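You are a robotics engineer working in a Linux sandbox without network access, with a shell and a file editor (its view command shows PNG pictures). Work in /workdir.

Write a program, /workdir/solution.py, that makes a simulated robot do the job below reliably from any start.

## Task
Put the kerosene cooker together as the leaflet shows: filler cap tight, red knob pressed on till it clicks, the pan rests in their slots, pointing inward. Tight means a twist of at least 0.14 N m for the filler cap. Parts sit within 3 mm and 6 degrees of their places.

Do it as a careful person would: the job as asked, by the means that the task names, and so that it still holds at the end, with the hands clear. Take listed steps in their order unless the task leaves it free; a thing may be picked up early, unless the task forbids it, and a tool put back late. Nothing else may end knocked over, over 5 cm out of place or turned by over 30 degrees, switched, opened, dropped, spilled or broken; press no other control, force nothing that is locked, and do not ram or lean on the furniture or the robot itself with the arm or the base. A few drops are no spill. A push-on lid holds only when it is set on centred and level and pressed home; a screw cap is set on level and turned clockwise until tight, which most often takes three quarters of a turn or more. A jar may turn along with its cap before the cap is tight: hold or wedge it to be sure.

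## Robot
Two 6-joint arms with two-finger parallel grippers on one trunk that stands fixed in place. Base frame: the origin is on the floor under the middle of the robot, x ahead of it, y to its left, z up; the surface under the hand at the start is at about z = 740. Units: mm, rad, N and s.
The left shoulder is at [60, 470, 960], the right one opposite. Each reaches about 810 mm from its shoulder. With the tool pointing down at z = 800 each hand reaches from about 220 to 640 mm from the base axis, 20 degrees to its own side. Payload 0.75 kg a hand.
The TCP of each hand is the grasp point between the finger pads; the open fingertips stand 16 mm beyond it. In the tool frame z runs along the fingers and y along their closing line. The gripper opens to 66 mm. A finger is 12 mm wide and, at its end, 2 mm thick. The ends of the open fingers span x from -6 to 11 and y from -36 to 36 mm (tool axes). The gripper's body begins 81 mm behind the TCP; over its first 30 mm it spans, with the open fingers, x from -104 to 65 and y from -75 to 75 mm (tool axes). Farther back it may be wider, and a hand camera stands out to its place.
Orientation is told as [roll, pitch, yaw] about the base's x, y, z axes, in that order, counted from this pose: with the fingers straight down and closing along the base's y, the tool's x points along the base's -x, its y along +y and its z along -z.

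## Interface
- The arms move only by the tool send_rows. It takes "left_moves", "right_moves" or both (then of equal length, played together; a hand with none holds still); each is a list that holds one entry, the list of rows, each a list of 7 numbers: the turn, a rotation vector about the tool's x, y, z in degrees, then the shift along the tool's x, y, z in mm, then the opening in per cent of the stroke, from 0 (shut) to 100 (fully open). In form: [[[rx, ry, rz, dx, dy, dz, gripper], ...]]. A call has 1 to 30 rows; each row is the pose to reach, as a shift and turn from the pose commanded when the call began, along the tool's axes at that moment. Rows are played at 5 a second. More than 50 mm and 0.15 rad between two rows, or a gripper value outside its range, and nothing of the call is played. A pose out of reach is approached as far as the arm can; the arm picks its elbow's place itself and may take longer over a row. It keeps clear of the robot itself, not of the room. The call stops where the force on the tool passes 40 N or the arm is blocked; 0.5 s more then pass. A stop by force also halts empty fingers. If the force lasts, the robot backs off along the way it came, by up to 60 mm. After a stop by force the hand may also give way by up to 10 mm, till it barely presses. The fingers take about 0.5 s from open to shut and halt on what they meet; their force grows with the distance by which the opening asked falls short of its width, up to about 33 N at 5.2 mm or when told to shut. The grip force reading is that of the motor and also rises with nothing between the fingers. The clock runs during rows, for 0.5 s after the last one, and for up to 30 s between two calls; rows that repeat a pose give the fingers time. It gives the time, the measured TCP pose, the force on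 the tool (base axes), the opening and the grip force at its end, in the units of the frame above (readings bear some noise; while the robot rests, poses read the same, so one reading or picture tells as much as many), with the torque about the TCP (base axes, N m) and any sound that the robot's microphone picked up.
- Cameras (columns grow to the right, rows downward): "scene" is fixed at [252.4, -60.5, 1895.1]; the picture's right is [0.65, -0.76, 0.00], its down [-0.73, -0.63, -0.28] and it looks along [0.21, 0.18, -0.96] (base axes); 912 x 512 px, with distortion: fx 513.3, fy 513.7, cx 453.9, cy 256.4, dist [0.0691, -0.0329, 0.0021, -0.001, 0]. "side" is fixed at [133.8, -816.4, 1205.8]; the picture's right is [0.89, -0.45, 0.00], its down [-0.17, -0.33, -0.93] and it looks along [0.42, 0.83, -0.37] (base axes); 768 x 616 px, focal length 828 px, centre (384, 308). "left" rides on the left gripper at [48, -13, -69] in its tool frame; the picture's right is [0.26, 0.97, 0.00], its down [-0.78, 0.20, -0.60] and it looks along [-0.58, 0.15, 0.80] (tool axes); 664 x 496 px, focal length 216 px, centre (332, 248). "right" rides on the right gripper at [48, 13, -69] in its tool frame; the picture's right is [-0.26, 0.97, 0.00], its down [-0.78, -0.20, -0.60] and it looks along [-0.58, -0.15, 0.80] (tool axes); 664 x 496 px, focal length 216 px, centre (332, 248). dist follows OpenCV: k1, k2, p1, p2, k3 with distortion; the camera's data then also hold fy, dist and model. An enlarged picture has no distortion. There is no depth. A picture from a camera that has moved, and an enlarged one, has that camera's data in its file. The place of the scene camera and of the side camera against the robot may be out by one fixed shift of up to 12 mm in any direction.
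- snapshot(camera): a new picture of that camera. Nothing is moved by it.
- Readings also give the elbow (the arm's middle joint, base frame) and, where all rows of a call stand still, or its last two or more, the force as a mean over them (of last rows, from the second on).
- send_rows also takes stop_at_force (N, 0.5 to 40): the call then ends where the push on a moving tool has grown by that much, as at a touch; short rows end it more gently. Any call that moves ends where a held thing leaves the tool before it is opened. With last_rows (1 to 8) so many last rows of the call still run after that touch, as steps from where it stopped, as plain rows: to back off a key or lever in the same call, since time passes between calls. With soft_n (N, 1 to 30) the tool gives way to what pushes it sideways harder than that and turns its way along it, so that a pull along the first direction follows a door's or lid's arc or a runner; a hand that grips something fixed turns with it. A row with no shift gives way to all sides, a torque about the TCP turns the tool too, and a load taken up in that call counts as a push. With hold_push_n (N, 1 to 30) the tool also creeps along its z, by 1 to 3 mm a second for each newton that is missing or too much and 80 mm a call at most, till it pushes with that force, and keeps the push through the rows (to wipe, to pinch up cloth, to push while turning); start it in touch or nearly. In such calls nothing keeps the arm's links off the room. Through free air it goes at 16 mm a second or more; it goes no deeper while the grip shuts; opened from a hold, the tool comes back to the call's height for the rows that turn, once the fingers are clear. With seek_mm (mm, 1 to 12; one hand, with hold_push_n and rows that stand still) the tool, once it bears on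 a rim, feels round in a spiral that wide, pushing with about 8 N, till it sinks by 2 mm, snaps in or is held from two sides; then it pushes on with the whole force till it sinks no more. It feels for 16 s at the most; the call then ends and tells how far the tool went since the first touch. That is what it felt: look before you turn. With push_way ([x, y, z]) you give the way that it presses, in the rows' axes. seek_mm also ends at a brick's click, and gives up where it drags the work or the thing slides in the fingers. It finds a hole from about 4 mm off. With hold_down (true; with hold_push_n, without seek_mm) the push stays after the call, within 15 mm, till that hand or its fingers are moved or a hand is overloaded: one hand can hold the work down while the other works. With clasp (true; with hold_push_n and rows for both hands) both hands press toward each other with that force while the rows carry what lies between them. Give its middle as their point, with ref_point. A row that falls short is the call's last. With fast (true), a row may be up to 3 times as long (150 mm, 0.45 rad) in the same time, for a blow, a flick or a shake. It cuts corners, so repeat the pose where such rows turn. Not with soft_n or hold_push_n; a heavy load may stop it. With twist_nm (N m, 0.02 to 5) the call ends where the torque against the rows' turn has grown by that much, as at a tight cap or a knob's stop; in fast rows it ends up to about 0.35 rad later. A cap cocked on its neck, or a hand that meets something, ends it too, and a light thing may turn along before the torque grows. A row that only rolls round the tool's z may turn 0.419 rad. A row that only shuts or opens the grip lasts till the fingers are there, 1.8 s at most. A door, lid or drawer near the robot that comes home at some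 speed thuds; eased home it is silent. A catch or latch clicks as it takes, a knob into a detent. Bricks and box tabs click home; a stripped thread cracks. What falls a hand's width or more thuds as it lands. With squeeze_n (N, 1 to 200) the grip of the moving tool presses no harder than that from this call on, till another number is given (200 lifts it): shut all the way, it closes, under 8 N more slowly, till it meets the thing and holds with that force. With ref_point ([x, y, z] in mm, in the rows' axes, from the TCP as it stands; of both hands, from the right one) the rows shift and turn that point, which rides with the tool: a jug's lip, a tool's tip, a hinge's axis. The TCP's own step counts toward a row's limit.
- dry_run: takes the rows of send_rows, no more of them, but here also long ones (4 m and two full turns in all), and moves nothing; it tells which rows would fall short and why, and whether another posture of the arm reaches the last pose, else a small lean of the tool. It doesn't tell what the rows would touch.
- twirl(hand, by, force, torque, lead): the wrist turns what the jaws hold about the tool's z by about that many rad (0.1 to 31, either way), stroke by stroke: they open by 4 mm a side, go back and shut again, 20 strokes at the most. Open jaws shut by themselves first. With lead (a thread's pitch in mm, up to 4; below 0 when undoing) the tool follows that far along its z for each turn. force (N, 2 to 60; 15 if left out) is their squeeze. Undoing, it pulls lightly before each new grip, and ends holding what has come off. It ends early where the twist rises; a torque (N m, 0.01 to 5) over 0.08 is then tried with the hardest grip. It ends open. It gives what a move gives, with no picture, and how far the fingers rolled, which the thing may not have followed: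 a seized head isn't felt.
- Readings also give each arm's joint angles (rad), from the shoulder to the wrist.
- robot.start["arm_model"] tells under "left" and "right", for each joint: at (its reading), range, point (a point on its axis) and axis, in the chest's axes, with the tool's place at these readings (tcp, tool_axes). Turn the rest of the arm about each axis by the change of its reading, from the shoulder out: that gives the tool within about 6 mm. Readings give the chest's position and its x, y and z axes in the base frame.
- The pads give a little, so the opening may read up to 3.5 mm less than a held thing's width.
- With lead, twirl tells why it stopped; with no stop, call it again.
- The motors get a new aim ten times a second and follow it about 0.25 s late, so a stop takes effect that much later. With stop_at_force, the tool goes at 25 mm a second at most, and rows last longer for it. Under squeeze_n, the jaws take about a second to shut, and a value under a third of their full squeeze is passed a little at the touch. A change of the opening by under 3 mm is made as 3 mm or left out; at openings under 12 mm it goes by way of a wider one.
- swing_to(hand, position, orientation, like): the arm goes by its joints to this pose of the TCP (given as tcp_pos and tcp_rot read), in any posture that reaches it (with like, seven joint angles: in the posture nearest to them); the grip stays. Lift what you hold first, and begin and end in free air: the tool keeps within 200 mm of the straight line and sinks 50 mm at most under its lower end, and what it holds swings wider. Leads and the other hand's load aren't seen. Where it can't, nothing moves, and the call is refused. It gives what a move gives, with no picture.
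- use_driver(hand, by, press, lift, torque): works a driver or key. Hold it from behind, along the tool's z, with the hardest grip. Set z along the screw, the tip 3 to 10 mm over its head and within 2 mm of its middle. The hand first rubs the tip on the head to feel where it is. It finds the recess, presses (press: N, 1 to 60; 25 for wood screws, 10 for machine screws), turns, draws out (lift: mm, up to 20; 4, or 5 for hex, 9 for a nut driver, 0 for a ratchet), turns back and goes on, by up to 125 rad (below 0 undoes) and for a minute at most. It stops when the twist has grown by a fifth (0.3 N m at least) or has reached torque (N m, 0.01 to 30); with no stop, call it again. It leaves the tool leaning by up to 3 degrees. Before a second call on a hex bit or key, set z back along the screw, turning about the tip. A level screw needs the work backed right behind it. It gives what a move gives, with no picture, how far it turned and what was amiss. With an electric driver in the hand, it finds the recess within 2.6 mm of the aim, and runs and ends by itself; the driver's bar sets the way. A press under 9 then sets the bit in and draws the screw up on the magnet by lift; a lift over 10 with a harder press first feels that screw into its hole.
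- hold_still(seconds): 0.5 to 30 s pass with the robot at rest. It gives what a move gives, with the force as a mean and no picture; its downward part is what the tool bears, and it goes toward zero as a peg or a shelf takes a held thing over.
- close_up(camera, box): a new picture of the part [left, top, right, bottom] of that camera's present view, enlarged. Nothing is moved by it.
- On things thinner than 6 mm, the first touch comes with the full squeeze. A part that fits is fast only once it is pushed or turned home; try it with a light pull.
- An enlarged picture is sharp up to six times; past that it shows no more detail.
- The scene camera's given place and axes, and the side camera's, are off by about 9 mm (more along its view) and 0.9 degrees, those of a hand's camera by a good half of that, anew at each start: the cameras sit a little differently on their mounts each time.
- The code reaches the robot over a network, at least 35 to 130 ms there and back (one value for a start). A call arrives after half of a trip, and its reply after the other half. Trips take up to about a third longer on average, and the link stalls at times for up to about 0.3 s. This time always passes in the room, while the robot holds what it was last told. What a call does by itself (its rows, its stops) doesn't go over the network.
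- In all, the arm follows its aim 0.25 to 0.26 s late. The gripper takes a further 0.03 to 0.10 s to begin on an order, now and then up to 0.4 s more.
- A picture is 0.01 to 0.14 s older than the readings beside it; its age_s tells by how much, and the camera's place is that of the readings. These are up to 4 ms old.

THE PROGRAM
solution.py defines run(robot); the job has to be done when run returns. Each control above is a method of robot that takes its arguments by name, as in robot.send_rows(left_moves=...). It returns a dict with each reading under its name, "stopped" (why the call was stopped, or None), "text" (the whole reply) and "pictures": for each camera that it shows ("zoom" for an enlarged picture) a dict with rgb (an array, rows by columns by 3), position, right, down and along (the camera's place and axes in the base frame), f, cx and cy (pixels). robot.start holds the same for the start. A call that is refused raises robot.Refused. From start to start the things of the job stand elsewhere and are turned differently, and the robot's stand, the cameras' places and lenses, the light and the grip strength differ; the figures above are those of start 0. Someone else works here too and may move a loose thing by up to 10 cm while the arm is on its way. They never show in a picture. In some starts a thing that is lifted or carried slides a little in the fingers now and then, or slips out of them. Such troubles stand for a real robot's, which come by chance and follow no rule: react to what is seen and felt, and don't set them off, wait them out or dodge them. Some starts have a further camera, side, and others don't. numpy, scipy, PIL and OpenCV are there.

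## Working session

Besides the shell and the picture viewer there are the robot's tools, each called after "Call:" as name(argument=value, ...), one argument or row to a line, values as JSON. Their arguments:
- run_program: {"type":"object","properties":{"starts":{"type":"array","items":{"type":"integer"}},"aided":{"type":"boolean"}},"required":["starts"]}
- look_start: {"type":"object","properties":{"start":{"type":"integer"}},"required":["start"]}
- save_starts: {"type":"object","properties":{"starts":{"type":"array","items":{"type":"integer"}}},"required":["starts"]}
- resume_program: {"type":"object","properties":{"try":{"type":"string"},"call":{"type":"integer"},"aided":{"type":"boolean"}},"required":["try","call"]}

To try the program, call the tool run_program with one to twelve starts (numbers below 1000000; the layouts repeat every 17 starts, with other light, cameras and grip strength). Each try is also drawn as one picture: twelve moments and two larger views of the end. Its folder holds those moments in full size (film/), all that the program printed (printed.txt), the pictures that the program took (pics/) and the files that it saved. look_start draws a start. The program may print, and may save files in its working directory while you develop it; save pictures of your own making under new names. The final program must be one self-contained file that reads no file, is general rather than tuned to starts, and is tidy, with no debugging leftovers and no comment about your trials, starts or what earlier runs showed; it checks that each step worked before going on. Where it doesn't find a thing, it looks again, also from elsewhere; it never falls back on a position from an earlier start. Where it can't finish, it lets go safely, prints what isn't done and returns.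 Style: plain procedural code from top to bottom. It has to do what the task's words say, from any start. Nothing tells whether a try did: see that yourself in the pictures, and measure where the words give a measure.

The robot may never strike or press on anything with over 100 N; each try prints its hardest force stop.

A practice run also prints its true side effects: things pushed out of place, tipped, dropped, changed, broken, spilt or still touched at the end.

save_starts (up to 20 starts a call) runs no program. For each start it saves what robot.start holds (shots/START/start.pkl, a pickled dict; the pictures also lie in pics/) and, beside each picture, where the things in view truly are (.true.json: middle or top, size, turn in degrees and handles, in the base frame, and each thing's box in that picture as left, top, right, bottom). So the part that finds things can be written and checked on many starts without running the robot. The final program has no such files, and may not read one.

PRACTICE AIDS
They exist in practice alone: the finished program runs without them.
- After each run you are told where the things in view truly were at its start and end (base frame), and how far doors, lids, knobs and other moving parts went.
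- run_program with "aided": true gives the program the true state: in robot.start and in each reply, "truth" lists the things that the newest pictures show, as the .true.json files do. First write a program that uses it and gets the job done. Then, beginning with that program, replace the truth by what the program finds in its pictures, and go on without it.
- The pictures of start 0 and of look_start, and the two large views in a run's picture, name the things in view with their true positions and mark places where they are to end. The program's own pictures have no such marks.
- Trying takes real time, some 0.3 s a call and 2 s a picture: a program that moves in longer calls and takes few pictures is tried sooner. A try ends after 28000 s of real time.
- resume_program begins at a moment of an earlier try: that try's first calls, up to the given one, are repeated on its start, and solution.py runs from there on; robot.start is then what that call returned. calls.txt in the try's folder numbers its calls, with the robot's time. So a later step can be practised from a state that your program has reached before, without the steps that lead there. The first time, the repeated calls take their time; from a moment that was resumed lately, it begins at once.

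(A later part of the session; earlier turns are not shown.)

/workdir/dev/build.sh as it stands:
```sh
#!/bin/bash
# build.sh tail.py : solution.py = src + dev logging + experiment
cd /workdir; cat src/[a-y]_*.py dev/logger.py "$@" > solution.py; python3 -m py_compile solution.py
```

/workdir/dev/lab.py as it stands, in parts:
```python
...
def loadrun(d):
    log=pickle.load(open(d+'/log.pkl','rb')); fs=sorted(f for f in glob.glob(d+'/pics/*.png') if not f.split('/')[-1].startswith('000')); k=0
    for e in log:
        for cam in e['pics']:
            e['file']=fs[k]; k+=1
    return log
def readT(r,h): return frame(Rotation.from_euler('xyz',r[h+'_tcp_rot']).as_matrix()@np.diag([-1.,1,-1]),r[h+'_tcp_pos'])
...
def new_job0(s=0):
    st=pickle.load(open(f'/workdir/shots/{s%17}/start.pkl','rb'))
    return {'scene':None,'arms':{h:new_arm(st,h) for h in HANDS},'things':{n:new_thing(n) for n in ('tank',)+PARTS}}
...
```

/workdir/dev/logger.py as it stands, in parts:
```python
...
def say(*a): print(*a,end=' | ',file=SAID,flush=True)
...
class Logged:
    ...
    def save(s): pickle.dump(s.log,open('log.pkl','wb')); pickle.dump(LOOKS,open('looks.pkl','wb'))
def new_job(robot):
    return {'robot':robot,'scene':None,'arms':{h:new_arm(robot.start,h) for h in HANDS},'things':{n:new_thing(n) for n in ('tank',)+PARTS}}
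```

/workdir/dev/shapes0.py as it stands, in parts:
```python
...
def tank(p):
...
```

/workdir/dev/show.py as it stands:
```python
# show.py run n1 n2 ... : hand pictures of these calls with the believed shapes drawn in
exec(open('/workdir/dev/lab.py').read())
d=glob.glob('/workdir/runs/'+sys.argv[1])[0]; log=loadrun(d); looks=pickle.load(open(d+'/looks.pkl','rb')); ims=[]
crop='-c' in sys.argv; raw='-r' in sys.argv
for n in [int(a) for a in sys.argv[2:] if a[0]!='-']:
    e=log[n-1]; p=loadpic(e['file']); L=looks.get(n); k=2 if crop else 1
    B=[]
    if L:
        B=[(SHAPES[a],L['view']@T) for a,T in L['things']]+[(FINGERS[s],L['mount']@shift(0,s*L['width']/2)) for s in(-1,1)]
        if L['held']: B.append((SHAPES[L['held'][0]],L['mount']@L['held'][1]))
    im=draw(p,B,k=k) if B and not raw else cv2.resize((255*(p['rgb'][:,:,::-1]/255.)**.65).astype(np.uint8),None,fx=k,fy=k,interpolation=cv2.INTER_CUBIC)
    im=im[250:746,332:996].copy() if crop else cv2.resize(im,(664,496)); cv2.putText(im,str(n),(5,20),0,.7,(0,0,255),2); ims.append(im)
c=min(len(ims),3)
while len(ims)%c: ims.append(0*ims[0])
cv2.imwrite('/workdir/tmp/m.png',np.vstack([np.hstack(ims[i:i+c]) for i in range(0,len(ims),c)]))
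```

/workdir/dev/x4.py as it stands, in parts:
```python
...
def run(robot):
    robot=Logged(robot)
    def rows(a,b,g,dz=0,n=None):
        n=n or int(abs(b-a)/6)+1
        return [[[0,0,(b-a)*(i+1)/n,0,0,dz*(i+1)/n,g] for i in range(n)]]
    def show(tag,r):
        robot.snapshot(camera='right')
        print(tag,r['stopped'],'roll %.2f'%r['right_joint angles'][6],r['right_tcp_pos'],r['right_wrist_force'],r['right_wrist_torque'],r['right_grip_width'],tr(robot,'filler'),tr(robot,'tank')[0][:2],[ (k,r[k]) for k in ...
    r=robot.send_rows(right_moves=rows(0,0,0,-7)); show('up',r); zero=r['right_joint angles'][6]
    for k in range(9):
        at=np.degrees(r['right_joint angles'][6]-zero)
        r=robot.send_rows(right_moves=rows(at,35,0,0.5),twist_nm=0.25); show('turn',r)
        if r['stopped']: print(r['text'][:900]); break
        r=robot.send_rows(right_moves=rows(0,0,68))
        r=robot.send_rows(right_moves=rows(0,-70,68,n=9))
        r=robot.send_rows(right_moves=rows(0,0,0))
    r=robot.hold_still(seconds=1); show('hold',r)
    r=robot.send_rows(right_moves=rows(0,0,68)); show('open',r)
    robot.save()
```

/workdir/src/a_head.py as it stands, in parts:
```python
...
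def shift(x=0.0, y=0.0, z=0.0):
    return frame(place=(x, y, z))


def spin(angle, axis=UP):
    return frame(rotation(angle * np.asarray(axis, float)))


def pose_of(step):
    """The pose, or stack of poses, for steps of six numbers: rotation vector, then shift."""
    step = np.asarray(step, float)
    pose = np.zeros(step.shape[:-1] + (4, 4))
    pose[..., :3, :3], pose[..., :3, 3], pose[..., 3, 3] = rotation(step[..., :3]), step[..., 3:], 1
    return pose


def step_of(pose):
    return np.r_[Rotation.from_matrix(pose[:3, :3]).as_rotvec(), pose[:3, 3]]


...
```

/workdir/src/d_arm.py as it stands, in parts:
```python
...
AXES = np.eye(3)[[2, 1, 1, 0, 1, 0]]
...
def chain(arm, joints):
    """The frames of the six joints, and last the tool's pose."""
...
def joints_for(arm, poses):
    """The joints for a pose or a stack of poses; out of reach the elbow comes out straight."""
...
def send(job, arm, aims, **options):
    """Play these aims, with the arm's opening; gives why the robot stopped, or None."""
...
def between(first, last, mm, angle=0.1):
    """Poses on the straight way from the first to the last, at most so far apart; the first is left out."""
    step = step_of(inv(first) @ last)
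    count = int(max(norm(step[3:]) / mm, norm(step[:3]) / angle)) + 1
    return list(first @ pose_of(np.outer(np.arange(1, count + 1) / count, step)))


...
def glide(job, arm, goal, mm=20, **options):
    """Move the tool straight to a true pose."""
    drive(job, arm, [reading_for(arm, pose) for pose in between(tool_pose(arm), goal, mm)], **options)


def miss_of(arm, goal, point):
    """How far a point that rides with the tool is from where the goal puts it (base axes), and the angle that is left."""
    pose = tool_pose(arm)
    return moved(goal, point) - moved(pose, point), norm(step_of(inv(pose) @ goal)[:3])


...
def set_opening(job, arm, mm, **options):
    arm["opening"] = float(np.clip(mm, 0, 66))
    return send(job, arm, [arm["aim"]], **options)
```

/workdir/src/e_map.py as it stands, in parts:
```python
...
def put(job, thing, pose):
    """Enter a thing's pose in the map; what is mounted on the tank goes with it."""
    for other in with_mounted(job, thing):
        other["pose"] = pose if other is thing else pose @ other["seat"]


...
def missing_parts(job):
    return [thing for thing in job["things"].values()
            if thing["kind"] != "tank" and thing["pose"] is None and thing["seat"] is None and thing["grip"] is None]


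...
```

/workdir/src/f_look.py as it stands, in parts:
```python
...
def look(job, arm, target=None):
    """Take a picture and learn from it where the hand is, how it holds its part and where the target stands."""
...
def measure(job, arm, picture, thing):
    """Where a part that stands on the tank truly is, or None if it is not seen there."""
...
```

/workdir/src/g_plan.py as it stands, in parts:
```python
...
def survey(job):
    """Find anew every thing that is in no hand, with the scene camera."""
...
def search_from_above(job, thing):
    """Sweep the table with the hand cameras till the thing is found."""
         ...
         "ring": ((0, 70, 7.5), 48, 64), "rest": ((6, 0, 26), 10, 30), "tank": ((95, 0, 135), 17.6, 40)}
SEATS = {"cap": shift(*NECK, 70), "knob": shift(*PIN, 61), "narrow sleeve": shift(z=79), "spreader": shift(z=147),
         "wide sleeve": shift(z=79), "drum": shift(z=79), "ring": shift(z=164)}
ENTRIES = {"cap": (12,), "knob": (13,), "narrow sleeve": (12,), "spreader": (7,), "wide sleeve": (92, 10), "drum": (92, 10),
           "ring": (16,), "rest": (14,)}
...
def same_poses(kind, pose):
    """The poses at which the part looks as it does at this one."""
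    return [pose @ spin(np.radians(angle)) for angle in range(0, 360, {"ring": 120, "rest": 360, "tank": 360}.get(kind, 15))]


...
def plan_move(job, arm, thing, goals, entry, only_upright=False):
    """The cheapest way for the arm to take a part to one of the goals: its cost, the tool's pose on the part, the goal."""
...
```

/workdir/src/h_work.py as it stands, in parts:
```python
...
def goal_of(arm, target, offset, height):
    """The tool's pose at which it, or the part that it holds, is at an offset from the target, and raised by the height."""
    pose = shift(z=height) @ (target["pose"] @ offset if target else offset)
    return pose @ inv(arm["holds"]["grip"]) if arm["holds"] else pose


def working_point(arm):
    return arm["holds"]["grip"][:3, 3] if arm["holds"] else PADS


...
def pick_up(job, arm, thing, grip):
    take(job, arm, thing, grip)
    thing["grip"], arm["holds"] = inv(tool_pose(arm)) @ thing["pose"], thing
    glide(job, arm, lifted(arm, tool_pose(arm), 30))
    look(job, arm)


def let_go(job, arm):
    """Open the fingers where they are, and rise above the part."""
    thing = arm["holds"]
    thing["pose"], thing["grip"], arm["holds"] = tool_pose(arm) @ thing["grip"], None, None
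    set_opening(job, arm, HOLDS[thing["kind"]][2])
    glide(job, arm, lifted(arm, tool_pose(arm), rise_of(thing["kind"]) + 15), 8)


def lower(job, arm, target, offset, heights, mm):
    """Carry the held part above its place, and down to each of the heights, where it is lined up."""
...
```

Call:
resume_program(
  try="013_start15",
  call=50,
  aided=true,
)

```text
start 15: the program ran to its end; ended at 157 s after 51 calls; force stops 0; side effects: none; picture: runs/014_start15/film.png
truly, at the start (base frame, mm): kerosene cooker tank middle [423.0, -32.0, 829.0], turned -88.0 degrees; narrow flame sleeve middle [410.0, -480.0, 777.0], turned -166.0 degrees; flame spreader middle [281.0, -307.0, 752.0], turned -54.0 degrees; wide flame sleeve middle [599.0, -83.0, 775.0], turned -5.0 degrees; heat drum middle [497.0, -309.0, 780.0], turned -62.0 degrees; cooker top ring middle [541.0, 239.0, 749.0], turned -105.0 degrees; pan rest middle [379.0, 190.0, 757.0], turned -148.0 degrees; pan rest middle [261.0, 96.0, 757.0], turned 114.0 degrees; pan rest middle [311.0, 346.0, 757.0], turned 15.0 degrees; filler cap middle [366.0, -289.0, 749.0], turned -179.0 degrees; wick lever knob middle [577.0, -159.0, 751.0], turned -5.0 degrees
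truly, at the end (base frame, mm): kerosene cooker tank middle [424.0, -30.0, 829.0], turned -88.0 degrees; narrow flame sleeve middle [410.0, -480.0, 777.0], turned -166.0 degrees; flame spreader middle [281.0, -307.0, 752.0], turned -54.0 degrees; wide flame sleeve middle [599.0, -83.0, 775.0], turned -5.0 degrees; heat drum middle [497.0, -309.0, 780.0], turned -62.0 degrees; cooker top ring middle [541.0, 239.0, 749.0], turned -105.0 degrees; pan rest middle [379.0, 190.0, 757.0], turned -148.0 degrees; pan rest middle [261.0, 96.0, 757.0], turned 114.0 degrees; pan rest middle [311.0, 346.0, 757.0], turned 15.0 degrees; filler cap middle [335.0, -19.0, 824.0], turned 31.0 degrees; wick lever knob middle [577.0, -159.0, 751.0], turned -5.0 degrees
up None roll -0.62 [339.7, -27.2, 838.5] [-2.4, -1.9, 3.0] [0.16, -0.18, -0.03] 32.5 [([335.0, -20.0, 827.0], -102.0, 0, [818.0, 836.0])] ([424.0, -31.0, 829.0], -88.0) []
turn None roll -0.01 [342.2, -27.9, 838.1] [-0.7, -3.0, 2.3] [-0.01, -0.21, 0.13] 32.5 [([335.0, -20.0, 827.0], -137.0, 0, [818.0, 836.0])] ([424.0, -31.0, 829.0], -88.0) []
turn None roll -0.02 [340.7, -30.0, 833.7] [-3.1, -6.0, -0.3] [0.06, 0.05, 0.16] 32.6 [([335.0, -19.0, 827.0], 155.0, 0, [818.0, 836.0])] ([424.0, -31.0, 829.0], -88.0) []
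turn None roll -0.02 [340.3, -30.4, 832.8] [-3.1, -6.8, 0.2] [0.17, 0.08, 0.16] 32.8 [([336.0, -19.0, 826.0], 85.0, 0, [817.0, 835.0])] ([424.0, -30.0, 829.0], -88.0) []
turn None roll -0.02 [340.3, -30.3, 831.6] [-2.1, -6.6, 0.3] [0.08, -0.01, 0.15] 32.0 [([336.0, -19.0, 826.0], 16.0, 0, [817.0, 835.0])] ([424.0, -30.0, 829.0], -88.0) []
turn None roll -0.02 [339.8, -31.0, 830.9] [-0.7, -1.3, 2.0] [0.07, -0.03, 0.15] 32.0 [([335.0, -19.0, 826.0], -50.0, 0, [817.0, 835.0])] ([424.0, -31.0, 829.0], -88.0) []
turn None roll -0.01 [339.9, -30.9, 830.6] [0.5, -0.9, 1.5] [0.02, 0.3, 0.15] 32.8 [([335.0, -19.0, 825.0], -120.0, 0, [816.0, 834.0])] ([424.0, -31.0, 829.0], -88.0) []
turn None roll -0.02 [340.0, -31.3, 829.4] [-2.9, -5.7, -1.1] [0.06, -0.09, 0.19] 32.2 [([335.0, -19.0, 825.0], 169.0, 0, [816.0, 834.0])] ([424.0, -31.0, 829.0], -88.0) []
turn None roll -0.02 [339.9, -31.1, 829.4] [-1.6, -2.9, 0.8] [0.11, 0.05, 0.14] 31.8 [([335.0, -19.0, 825.0], 101.0, 0, [815.0, 834.0])] ([424.0, -30.0, 829.0], -88.0) []
turn None roll -0.02 [339.9, -30.8, 828.8] [-3.1, -5.1, 0.2] [0.1, 0.23, 0.11] 32.8 [([335.0, -19.0, 824.0], 31.0, 0, [815.0, 833.0])] ([424.0, -30.0, 829.0], -88.0) []
hold None roll -1.23 [340.2, -30.6, 828.3] [1.6, 2.8, 1.2] [-0.14, -0.02, -0.13] 32.6 [([335.0, -19.0, 824.0], 31.0, 0, [815.0, 833.0])] ([424.0, -30.0, 829.0], -88.0) []
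open None roll -1.23 [340.2, -30.6, 828.3] [-0.6, 0.6, -0.3] [-0.04, -0.06, 0.01] 44.6 [([335.0, -19.0, 824.0], 31.0, 0, [815.0, 833.0])] ([424.0, -30.0, 829.0], -88.0) []
```

```bash
cd /workdir && tail -5 runs/014_start15/calls.txt && python3 - <<'EOF'
s=open('/workdir/dev/x4.py').read()
s=s.replace("r=robot.send_rows(right_moves=rows(0,0,0,-7)); show('up',r); zero=r['right_joint angles'][6]","r=robot.hold_still(seconds=.5); zero=-.62").replace("range(9)","range(14)")
open('/workdir/dev/x4.py','w').write(s)
EOF
dev/build.sh dev/x4.py
```

```text
97 154.5 s send_rows
98 156.1 s hold_still
99 156.2 s snapshot
100 157.2 s send_rows
101 157.3 s snapshot
```

Call:
resume_program(
  try="014_start15",
  call=97,
  aided=true,
)

```text
start 15: the program ran to its end; ended at 221 s after 42 calls; force stops 0; side effects: none; picture: runs/015_start15/film.png
truly, at the start (base frame, mm): kerosene cooker tank middle [423.0, -32.0, 829.0], turned -88.0 degrees; narrow flame sleeve middle [410.0, -480.0, 777.0], turned -166.0 degrees; flame spreader middle [281.0, -307.0, 752.0], turned -54.0 degrees; wide flame sleeve middle [599.0, -83.0, 775.0], turned -5.0 degrees; heat drum middle [497.0, -309.0, 780.0], turned -62.0 degrees; cooker top ring middle [541.0, 239.0, 749.0], turned -105.0 degrees; pan rest middle [379.0, 190.0, 757.0], turned -148.0 degrees; pan rest middle [261.0, 96.0, 757.0], turned 114.0 degrees; pan rest middle [311.0, 346.0, 757.0], turned 15.0 degrees; filler cap middle [366.0, -289.0, 749.0], turned -179.0 degrees; wick lever knob middle [577.0, -159.0, 751.0], turned -5.0 degrees
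truly, at the end (base frame, mm): kerosene cooker tank middle [424.0, -30.0, 829.0], turned -88.0 degrees; narrow flame sleeve middle [410.0, -480.0, 777.0], turned -166.0 degrees; flame spreader middle [281.0, -307.0, 752.0], turned -54.0 degrees; wide flame sleeve middle [599.0, -83.0, 775.0], turned -5.0 degrees; heat drum middle [497.0, -309.0, 780.0], turned -62.0 degrees; cooker top ring middle [541.0, 239.0, 749.0], turned -105.0 degrees; pan rest middle [379.0, 190.0, 757.0], turned -148.0 degrees; pan rest middle [261.0, 96.0, 757.0], turned 114.0 degrees; pan rest middle [311.0, 346.0, 757.0], turned 15.0 degrees; filler cap middle [335.0, -19.0, 821.0], turned -102.0 degrees; wick lever knob middle [577.0, -159.0, 751.0], turned -5.0 degrees
 -30.0, 829.0], -88.0) []
turn None roll -0.02 [340.1, -30.5, 826.8] [4.5, 3.6, 1.5] [0.07, 0.02, 0.17] 32.6 [([335.0, -19.0, 823.0], -176.0, 0, [814.0, 832.0])] ([424.0, -30.0, 829.0], -88.0) []
turn None roll -0.02 [340.1, -30.4, 826.4] [-2.6, -5.1, 0.1] [0.16, -0.06, 0.18] 32.8 [([335.0, -19.0, 823.0], 114.0, 0, [814.0, 832.0])] ([424.0, -30.0, 829.0], -88.0) []
turn None roll -0.03 [340.1, -30.5, 826.0] [-1.7, -4.1, -0.2] [0.09, -0.06, 0.15] 31.8 [([335.0, -19.0, 822.0], 46.0, 0, [813.0, 831.0])] ([424.0, -30.0, 829.0], -88.0) []
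turn None roll -0.02 [339.3, -31.3, 825.7] [3.2, 3.0, 3.2] [0.03, 0.0, 0.14] 32.0 [([335.0, -19.0, 822.0], -20.0, 0, [813.0, 831.0])] ([424.0, -31.0, 829.0], -88.0) []
turn None roll -0.03 [339.7, -31.1, 825.3] [0.7, -0.5, 0.0] [0.0, 0.14, 0.26] 32.8 [([335.0, -19.0, 821.0], -89.0, 0, [812.0, 830.0])] ([424.0, -31.0, 829.0], -88.0) []
turn stopped in row 4 (right hand): the torque grew by the amount asked; the commanded pose is now the measured one roll -0.97 [339.8, -30.4, 825.6] [0.0, 1.2, 0.1] [-0.14, -0.02, -0.27] 32.6 [([335.0, -19.0, 821.0], -102.0, 0, [812.0, 830.0])] ([424.0, -30.0, 829.0], -88.0) [('stopped in row 4 (right hand)', 'the torque grew by the amount asked; the commanded pose is now the measured one')]
t: 217.9
left_tcp_pos: [284.6, 652.4, 1062.2]
left_tcp_rot: [-0.024, 0.028, 0.719]
left_wrist_force: [-0.2, -0.5, 0.0]
left_wrist_torque: [0.01, -0.01, 0.03]
left_grip_width: 65.9
left_finger_force: 0.2
left_joint angles: [-0.698, -0.211, 0.0, 1.796, 0.024, 1.587, 0.019]
left_elbow: [55.9, 466.9, 1266.1]
right_tcp_pos: [339.8, -30.4, 825.6]
right_tcp_rot: [0.058, 0.011, 1.956]
right_wrist_force: [0.0, 1.2, 0.1]
right_wrist_torque: [-0.14, -0.02, -0.27]
right_grip_width: 32.6
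right_finger_force: 31.9
right_joint angles: [0.995, 0.771, 0.0, 1.168, 0.024, 1.255, -0.97]
right_elbow: [196.9, -259.0, 1132.9]
right joints allow a turn about the tool's z of: [4.014, -1.92]
chest position: [0.1, 0.0, 960.0]
chest axes: [[1.0, 0.0, 0.0], [0.0, 1.0, 0.0], [0.0, 0.0, 1.0]]
stopped in row 4 (right hand): the torque grew by the amount asked; the commanded pose is now the measured one
hold None roll -0.97 [339.8, -30.4, 825.5] [0.1, 1.4, 0.4] [-0.09, -0.06, -0.24] 32.6 [([335.0, -19.0, 821.0], -102.0, 0, [812.0, 830.0])] ([424.0, -30.0, 829.0], -88.0) []
open None roll -0.98 [339.8, -30.4, 825.5] [0.6, 0.9, 0.2] [-0.07, -0.04, -0.1] 44.6 [([335.0, -19.0, 821.0], -102.0, 0, [812.0, 830.0])] ([424.0, -30.0, 829.0], -88.0) []
```

```bash
cd /workdir && tail -22 runs/015_start15/calls.txt | tr '\n' ';'; cat > dev/x5.py <<'EOF'
def run(robot):
    robot=Logged(robot)
    for k in range(24):
        r=robot.send_rows(right_moves=[[[0,0,(50 if k==0 else 4)*(i+1)/8,0,0,0,0] for i in range(8)]]) if k==0 else robot.send_rows(right_moves=[[[0,0,4,0,0,0,0]]])
        robot.snapshot(camera='right'); T={t['name'][:4]:t for t in robot.truth}
        print('%.0f %.2f %s %s|'%(np.degrees(r['right_joint angles'][6]),r['right_wrist_torque'][2],T['fill']['yaw'],T['kero']['yaw']),*[(k,r[k]) for k in r if not k.startswith(('left','right','chest')) and k not in('pictures','text','truth','t','stopped')],end=' ')
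EOF
dev/build.sh dev/x5.py
```

```text
118 189.8 s send_rows;119 193.5 s send_rows;120 193.6 s snapshot;121 194.6 s send_rows;122 196.9 s send_rows;123 198.4 s send_rows;124 203.2 s send_rows;125 203.3 s snapshot;126 204.2 s send_rows;127 206.8 s send_rows;128 207.8 s send_rows;129 211.8 s send_rows;130 211.9 s snapshot;131 212.9 s send_rows;132 215.2 s send_rows;133 216.2 s send_rows;134 217.9 s send_rows;135 217.9 s snapshot;136 219.5 s hold_still;137 219.6 s snapshot;138 220.6 s send_rows;139 220.6 s snapshot;
```

Call:
resume_program(
  try="015_start15",
  call=128,
  aided=true,
)

```text
start 15: the program ran to its end; ended at 230 s after 48 calls; force stops 0; side effects: stove cap is still touched; picture: runs/016_start15/film.png
truly, at the start (base frame, mm): kerosene cooker tank middle [423.0, -32.0, 829.0], turned -88.0 degrees; narrow flame sleeve middle [410.0, -480.0, 777.0], turned -166.0 degrees; flame spreader middle [281.0, -307.0, 752.0], turned -54.0 degrees; wide flame sleeve middle [599.0, -83.0, 775.0], turned -5.0 degrees; heat drum middle [497.0, -309.0, 780.0], turned -62.0 degrees; cooker top ring middle [541.0, 239.0, 749.0], turned -105.0 degrees; pan rest middle [379.0, 190.0, 757.0], turned -148.0 degrees; pan rest middle [261.0, 96.0, 757.0], turned 114.0 degrees; pan rest middle [311.0, 346.0, 757.0], turned 15.0 degrees; filler cap middle [366.0, -289.0, 749.0], turned -179.0 degrees; wick lever knob middle [577.0, -159.0, 751.0], turned -5.0 degrees
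truly, at the end (base frame, mm): kerosene cooker tank middle [424.0, -30.0, 829.0], turned -88.0 degrees; narrow flame sleeve middle [410.0, -480.0, 777.0], turned -166.0 degrees; flame spreader middle [281.0, -307.0, 752.0], turned -54.0 degrees; wide flame sleeve middle [599.0, -83.0, 775.0], turned -5.0 degrees; heat drum middle [497.0, -309.0, 780.0], turned -62.0 degrees; cooker top ring middle [541.0, 239.0, 749.0], turned -105.0 degrees; pan rest middle [379.0, 190.0, 757.0], turned -148.0 degrees; pan rest middle [261.0, 96.0, 757.0], turned 114.0 degrees; pan rest middle [311.0, 346.0, 757.0], turned 15.0 degrees; filler cap middle [335.0, -19.0, 821.0], turned -102.0 degrees; wick lever knob middle [577.0, -159.0, 751.0], turned -5.0 degrees
-21 0.19 -69.0 -88.0| -17 0.16 -74.0 -88.0| -13 0.24 -77.0 -88.0| -9 0.24 -81.0 -88.0| -6 0.31 -85.0 -88.0| -1 0.29 -89.0 -88.0| 3 0.22 -91.0 -88.0| 7 0.14 -90.0 -88.0| 11 0.30 -91.0 -88.0| 14 0.34 -93.0 -88.0| 18 0.39 -96.0 -88.0| 22 0.40 -99.0 -88.0| 26 0.48 -102.0 -88.0| 30 0.60 -102.0 -88.0| 34 0.61 -102.0 -88.0| 38 0.49 -102.0 -88.0| 43 0.28 -102.0 -88.0| 46 0.28 -102.0 -88.0| 50 0.46 -102.0 -88.0| 54 0.38 -102.0 -88.0| 58 0.26 -102.0 -88.0| 63 0.07 -102.0 -88.0| 67 0.19 -102.0 -88.0| 71 0.17 -102.0 -88.0|
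```

```bash
cd /workdir
sed -i 's/shift(\*NECK, 70), "knob"/shift(*NECK, 72), "knob"/' src/g_plan.py && cat > src/i_mount.py <<'EOF'
# ---------------------------------------------------------------- mounting

def screw_down(job, arm):
    """Turn the cap clockwise, in strokes that keep the hand clear of the posts, till the twist rises twice running."""
    middle, stops = arm["aim"], 0
    for stroke in range(24):
        middle = middle @ shift(z=0.4 * (stroke < 15))
        stopped = send(job, arm, between(arm["aim"], middle @ spin(0.6), 5), twist_nm=0.2)
        stops = stops + 1 if stopped else 0
        say("stroke", stroke, stops, arm["width"], arm["reply"][arm["hand"] + "_wrist_torque"][2])  # DEBUG
        if stops == 2:
            return
        set_opening(job, arm, 46)
        send(job, arm, between(arm["aim"], middle @ spin(-0.6), 5, 0.14))
        set_opening(job, arm, 0)


EOF
cat >> dev/logger.py <<'EOF'
import copy,traceback
STATES={}
def checkpoint(job):
    STATES[job['robot'].n+job.get('base',0)]=copy.deepcopy({k:v for k,v in job.items() if k!='robot'}); pickle.dump(STATES,open('states.pkl','wb')); say('\nCHECKPOINT',job['robot'].n+job.get('base',0))
def resumed(robot,run,n):
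    import glob
    job=pickle.load(open(glob.glob('/workdir/runs/'+run+'*/states.pkl')[0],'rb'))[n]; job['robot']=robot; job['base']=n; return job
def tr(robot,word): return [(t['centre'],t['yaw'],t['tilt'],t['foot_top_z']) for t in robot.truth or [] if word in t['name']]
def rep(r): say({k:v for k,v in r.items() if k not in('pictures','text','truth') and not k.startswith(('left','chest')) and 'joint' not in k and 'elbow' not in k})
EOF
python3 - <<'EOF'
s=open('/workdir/dev/logger.py').read()
s=s.replace("{k:v for k,v in job.items() if k!='robot'})","{k:(v if k!='arms' else {h:dict(a,reply=None) for h,a in v.items()}) for k,v in job.items() if k!='robot'})")
open('/workdir/dev/logger.py','w').write(s)
EOF
cat > dev/x6.py <<'EOF'
def run(robot):
    robot=Logged(robot); job=new_job(robot)
    try:
        survey(job); arm=job['arms']['right']; tank=job['things']['tank']
        for th in missing_parts(job): search_from_above(job,th)
        name='cap'; th=job['things'][name]
        goals=[tank['pose']@SEATS[name]@spin(a) for a in (np.radians(d) for d in (0,180))]
        plan=plan_move(job,arm,th,goals,ENTRIES[name][0],True); say('cost',plan['cost'])
        seat=inv(tank['pose'])@plan['goal']; th['pose']=plan['start']
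        pick_up(job,arm,th,plan['grip'])
        lower(job,arm,tank,seat,[16],1.0)
        glide(job,arm,goal_of(arm,tank,seat,4),4); look(job,arm,tank); say('down',miss_of(arm,goal_of(arm,tank,seat,0),working_point(arm)),tr(robot,'filler'))
        screw_down(job,arm); let_go(job,arm); th['seat']=seat; put(job,tank,tank['pose'])
        p=look(job,arm,tank); m=measure(job,arm,p,th); say('seated',step_of(inv(tank['pose']@seat)@m)*(57,57,57,1,1,1),tr(robot,'filler'))
        name='knob'; th=job['things'][name]
        plan=plan_move(job,arm,th,same_poses(name,tank['pose']@SEATS[name]),ENTRIES[name][0]); say('cost',plan['cost'],'tilt',np.degrees(np.arccos(-plan['grip'][2,2])))
        seat=inv(tank['pose'])@plan['goal']; th['pose']=plan['start']
        pick_up(job,arm,th,plan['grip'])
        lower(job,arm,tank,seat,[17],1.0); job['seat']=seat; checkpoint(job)
        glide(job,arm,goal_of(arm,tank,seat,-2),4); look(job,arm,tank); say('down',miss_of(arm,goal_of(arm,tank,seat,0),working_point(arm)),tr(robot,'knob')); rep(arm['reply']); checkpoint(job)
        for f in (6,10,14,18,24):
            send(job,arm,[arm['aim']]*12,hold_push_n=f,push_way=(-arm['aim'][2,:3]).tolist()); look(job,arm,tank); say('push',f,miss_of(arm,goal_of(arm,tank,seat,0),working_point(arm)),tr(robot,'knob')); rep(arm['reply'])
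    except Exception: traceback.print_exc()
    robot.save()
EOF
dev/build.sh dev/x6.py
```

```text
(no output)
```

Call:
run_program(
  starts=[15],
  aided=true,
)

```text
start 15: the program ran to its end; ended at 287 s after 157 calls; force stops 0; side effects: stove tank is still touched; stove knob is still touched; picture: runs/017_start15/film.png
truly, at the start (base frame, mm): kerosene cooker tank middle [423.0, -32.0, 829.0], turned -88.0 degrees; narrow flame sleeve middle [410.0, -480.0, 777.0], turned -166.0 degrees; flame spreader middle [281.0, -307.0, 752.0], turned -54.0 degrees; wide flame sleeve middle [599.0, -83.0, 775.0], turned -5.0 degrees; heat drum middle [497.0, -309.0, 780.0], turned -62.0 degrees; cooker top ring middle [541.0, 239.0, 749.0], turned -105.0 degrees; pan rest middle [379.0, 190.0, 757.0], turned -148.0 degrees; pan rest middle [261.0, 96.0, 757.0], turned 114.0 degrees; pan rest middle [311.0, 346.0, 757.0], turned 15.0 degrees; filler cap middle [366.0, -289.0, 749.0], turned -179.0 degrees; wick lever knob middle [577.0, -159.0, 751.0], turned -5.0 degrees
truly, at the end (base frame, mm): kerosene cooker tank middle [424.0, -30.0, 828.0], turned -88.0 degrees; narrow flame sleeve middle [410.0, -480.0, 777.0], turned -166.0 degrees; flame spreader middle [281.0, -307.0, 752.0], turned -54.0 degrees; wide flame sleeve middle [599.0, -83.0, 775.0], turned -5.0 degrees; heat drum middle [497.0, -309.0, 780.0], turned -62.0 degrees; cooker top ring middle [541.0, 239.0, 749.0], turned -105.0 degrees; pan rest middle [379.0, 190.0, 757.0], turned -148.0 degrees; pan rest middle [261.0, 96.0, 757.0], turned 114.0 degrees; pan rest middle [311.0, 346.0, 757.0], turned 15.0 degrees; filler cap middle [335.0, -19.0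, 821.0], turned -113.0 degrees; wick lever knob middle [430.0, -147.0, 819.0], turned 20.0 degrees
```

```bash
cd /workdir && tail -n +12 runs/017_start15/said.txt | cut -c1-1100
```

```text
look 117 | fingers [0.9 0.7] [-0.1 -0.1 -0.   0.1 -0.2 -0. ] | knob 9 0.62 749 [-0.1  0.1 -0.  -0.4 -1.2  0.8] | tank 2 0.67 4493 [ 0.2  0.2  0.3 -1.6  0.9 -0.7] | measure 0.78 [-0.4 -0.1 -0.  -0.3  0.7 -0.4] | seated [-0.4 -0.1 -0.  -0.3  0.7 -0.4] [([335.0, -19.0, 821.0], -113.0, 0, [812.0, 830.0])] | cost 2.8721959370518544 tilt 15.999999999999972 | 
look 119 | fingers [0.9 0.6] [ 0. -0. -0.  0.  0. -0.] | tank 10 0.62 795 [-0.4 -0.3  0.6 -1.4  0.4 -0.7] | knob 1 0.61 188 [-0.  -0.   0.  -0.1 -0.6  0.3] | 
look 123 | fingers [0.9 0.7] [ 0. -0. -0.  0. -0.  0.] | tank 10 0.47 476 [-0.   0.   0.1  0.2  0.4 -0.8] | knob 1 0.74 226 [-0.  -0.   0.  -0.6 -0.6  0.6] | miss [-0.2 -1.4  0.5] 0.6 | 
look 127 | fingers [0.9 0.9] [-0.  0.  0. -0. -0. -0.] | tank 10 0.25 315 [ 0.  -0.  -0.  -0.1  0.2  0.1] | knob 1 0.78 253 [-0.   0.  -0.  -0.7  0.2  0.4] | miss [0.5 0.1 0.6] 0.2 | width 20.6 | 
look 130 | grip 0.76 [-0.  -0.4 -0.  -0.4 -0.4 -0.1] | tank 10 0.57 644 [-0.4  0.6 -0.4 -1.1 -0.6 -0.2] | 
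look 132 | grip 0.61 [-0.4  0.7  0.2  0.4  0.3 -0.1] | narrow sleeve 8 0.51 591 [ 0.2 -0.2 -0.2  1.9  0.8 -0.5] | tank 2 0.60 1474 [ 0.1 -0.  -0.7 -2.1 -0.8  1.3] | 
look 140 | grip 0.62 [-0.4  0.1  0.2 -0.  -0.   0. ] | narrow sleeve 8 0.64 414 [ 0.   0.1 -0.1 -0.5  0.4  0.5] | tank 2 0.52 1433 [-0.  -0.   0.2  0.   0.4 -0.5] | miss [1.1 0.8 1.3] 0.6 | 
look 145 | grip 0.67 [-0.2  0.   0.1 -0.1  0.   0.1] | narrow sleeve 8 0.63 413 [ 0.1  0.  -0.   0.1  0.3  0. ] | tank 2 0.55 1513 [-0.  -0.   0.   0.  -0.3 -0.1] | miss [-0.5 -0.7 -1.1] 0.2 | 
CHECKPOINT 145 | 
look 147 | grip 0.49 [ 0.5  0.2 -0.3  0.4 -0.1 -0. ] | narrow sleeve 8 0.71 382 [ 0.2  0.  -0.   0.  -0.  -0.2] | tank 2 0.53 1655 [-0.1 -0.   0.   0.2 -0.4  0.2] | down (array([ -4.9,  -4.8, -11.3]), np.float64(0.03402791426060243)) [([432.0, -147.0, 825.0], 33.0, 13, [811.0, 839.0])] | {'stopped': None, 't': 270.5, 'right_tcp_pos': [436.1, -153.5, 835.9], 'right_tcp_rot': [0.035, -0.286, 1.056], 'right_wrist_force': [1.7, 0.9, 11.5], 'right_wrist_torque': [-0.12, 0.11, -0.05], 'right_grip_width': 20.6, 'right_finger_force': 32.3} | 
CHECKPOINT 147 | 
look 149 | grip 0.56 [ 0.4  1.3 -0.2  0.8 -0.  -1. ] | narrow sleeve 8 0.67 386 [ 0.1  0.  -0.  -0.1  0.2 -0.1] | tank 2 0.54 1651 [-0.1 -0.  -0.   0.  -0.3 -0.1] | push 6 (array([ -4.2,  -3.7, -11.6]), np.float64(0.025518272890394184)) [([431.0, -147.0, 825.0], 33.0, 13, [811.0, 839.0])] | {'stopped': None, 't': 273.8, 'right_tcp_pos': [436.0, -153.3, 835.7], 'right_tcp_rot': [0.035, -0.286, 1.056], 'right_wrist_force': [1.5, 2.0, 8.5], 'right_mean force': [1.77, 2.09, 8.98], 'right_wrist_torque': [-0.09, 0.06, -0.06], 'right_grip_width': 20.6, 'right_finger_force': 32.1} | 
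look 151 | grip 0.44 [-0.1 -0.2  0.1 -0.2  0.3 -0.2] | narrow sleeve 8 0.75 339 [ 0.1  0.  -0.  -0.   0.1  0.2] | tank 2 0.50 1633 [-0.  -0.   0.1 -0.1 -0.1 -0.1] | push 10 (array([-3.3, -5.2, -5.3]), np.float64(0.022944543406989634)) [([430.0, -146.0, 820.0], 31.0, 31, [803.0, 837.0])] | {'stopped': None, 't': 277.2, 'right_tcp_pos': [435.3, -152.0, 829.1], 'right_tcp_rot': [0.035, -0.285, 1.059], 'right_wrist_force': [0.9, 0.7, 11.6], 'right_mean force': [-0.06, 1.16, 10.41], 'right_wrist_torque': [0.02, 0.07, -0.13], 'right_grip_width': 20.3, 'right_finger_force': 31.9} | 
look 153 | grip 0.40 [-0.1 -0.1  0.1  0.5  0.2  0.4] | narrow sleeve 8 0.73 359 [ 0.1  0.  -0.  -0.1  0.2  0.1] | tank 2 0.57 1633 [-0.  -0.   0.1  0.2 -0.3 -0.2] | push 14 (array([-3.3, -5.5, -4.5]), np.float64(0.025241734215965848)) [([430.0, -146.0, 820.0], 30.0, 33, [802.0, 837.0])] | {'stopped': None, 't': 280.5, 'right_tcp_pos': [435.7, -151.7, 828.9], 'right_tcp_rot': [0.033, -0.29, 1.063], 'right_wrist_force': [-1.5, -0.2, 15.5], 'right_mean force': [-1.21, 0.02, 15.09], 'right_wrist_torque': [-0.14, 0.05, 0.02], 'right_grip_width': 20.3, 'right_finger_force': 31.9} | 
look 155 | grip 0.44 [-0.1 -0.   0.1 -0.3 -0.  -0.6] | narrow sleeve 8 0.75 325 [ 0.1  0.1  0.   0.1 -0.1 -0.2] | tank 2 0.52 1702 [-0.1  0.  -0.1 -0.1 -0.  -0.6] | push 18 (array([-4.3, -7. , -4. ]), np.float64(0.029454831697035545)) [([431.0, -145.0, 820.0], 29.0, 38, [802.0, 837.0])] | {'stopped': None, 't': 284.0, 'right_tcp_pos': [436.6, -150.8, 828.4], 'right_tcp_rot': [0.031, -0.295, 1.059], 'right_wrist_force': [-4.8, -1.6, 17.9], 'right_mean force': [-3.71, -2.39, 18.61], 'right_wrist_torque': [-0.11, 0.03, -0.02], 'right_grip_width': 20.3, 'right_finger_force': 32.1} | 
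look 157 | grip 0.15 [-0.2  1.2  0.  -1.3 -0.2 -1. ] | grip 0.63 [ 0.7 19.7 -1.4  1.  -0.5 -9.9] | narrow sleeve 8 0.91 153 [ 0.1 -0.  -0.   0.   0.4  0.4] | tank 2 0.53 1598 [-0.1  0.1 -0.1 -0.3 -0.6  0. ] | push 24 (array([-1.4, -0.9, -5.6]), np.float64(0.3198770781872993)) [([430.0, -147.0, 819.0], 20.0, 25, [803.0, 836.0])] | {'stopped': None, 't': 287.4, 'right_tcp_pos': [437.7, -149.2, 819.1], 'right_tcp_rot': [0.03, -0.302, 1.061], 'right_wrist_force': [-8.3, -5.9, 26.8], 'right_mean force': [-5.45, -3.84, 23.57], 'right_wrist_torque': [-0.2, 0.25, -0.02], 'right_grip_width': 17.4, 'right_finger_force': 32.4} | 
```

```bash
cd /workdir && cat > tmp/b8.py <<'EOF'
exec(open('/workdir/dev/lab.py').read())
np.set_printoptions(precision=3)
d='/workdir/runs/017_start15'; log=loadrun(d); job=new_job0(15); arm=job['arms']['right']
for n in (140,145,147): print(n,[(t['name'][:6],t['centre'],t['tilt'],t['yaw']) for t in log[n-1]['reply']['truth'] if 'knob' in t['name'] or 'tank' in t['name']])
st=pickle.load(open('/workdir/shots/15/start.pkl','rb')); aim=readT(st,'right'); X=[];Y=[]
for e in log:
    if e['name']=='send_rows' and 'right_moves' in e['args']:
        if 'hold_push_n' in e['args']: break
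        r=np.array(e['args']['right_moves'][0][-1]); aim=aim@pose_of(np.r_[np.radians(r[:3]),r[3:6]]); rd=readT(e['reply'],'right')
        if e['reply']['stopped']: aim=rd; continue
        q=joints_for(arm,rd); fr=chain(arm,q); ax=np.einsum('ijk,ik->ij',fr[:6,:3,:3],AXES); J=np.c_[ax,np.cross(ax,rd[:3,3]-fr[:6,:3,3])/1000]
        tau=J@np.r_[e['reply']['right_wrist_torque'],e['reply']['right_wrist_force']]; X.append(np.r_[q-joints_for(arm,aim),norm(fr[4,:2,3]-arm['shoulder'][:2]),q]); Y.append(tau)
        if e['n']>140: print(e['n'],X[-1][:6],tau)
X=np.array(X);Y=np.array(Y)
for j in range(6):
    A=np.c_[X[:,j],np.ones(len(X)),X[:,6]/500]; c=np.linalg.lstsq(A,Y[:,j],rcond=None)[0]; print(j,c,'res',(A@c-Y[:,j]).std(),Y[:,j].std())
EOF
python3 tmp/b8.py; python3 dev/show.py 017_start15 145 147 151 -c
```

```text
140 [('kerose', [424.0, -30.0, 829.0], 0, -88.0), ('wick l', [427.0, -152.0, 829.0], 1, 32.0)]
145 [('kerose', [424.0, -30.0, 829.0], 0, -88.0), ('wick l', [428.0, -150.0, 831.0], 2, 32.0)]
147 [('kerose', [424.0, -30.0, 828.0], 0, -88.0), ('wick l', [432.0, -147.0, 825.0], 13, 33.0)]
141 [-0.006  0.022 -0.008  0.016  0.015 -0.03 ] [-0.537  2.272  1.141 -0.325  0.074 -0.065]
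142 [ 0.004  0.021 -0.01   0.014  0.008 -0.023] [ 0.354  1.243 -0.882  0.082 -0.874 -0.036]
143 [ 0.004  0.008 -0.013  0.019  0.006 -0.026] [-0.002 -0.131 -1.12   0.037 -0.654  0.036]
144 [ 0.003  0.002 -0.014  0.018  0.011 -0.028] [-0.169 -0.255 -0.418 -0.004 -0.183 -0.05 ]
146 [-0.    -0.02  -0.021  0.02   0.009 -0.016] [-0.25  -5.718 -3.936  0.273 -0.737  0.064]
0 [26.23   0.717 -0.777] res 0.298698496672125 0.33842228955305076
1 [82.858  1.    -1.823] res 1.0615966365231253 1.2389837021210066
2 [56.208 -1.313  1.807] res 1.7334176224405067 1.7965837166300924
3 [-1.759  0.371 -0.369] res 0.14270226013164242 0.14737166715671796
4 [42.145 -0.505  0.175] res 1.0845302365711373 1.114390123155676
5 [ 5.054  0.274 -0.235] res 0.09322239567923385 0.1097640361856823
```

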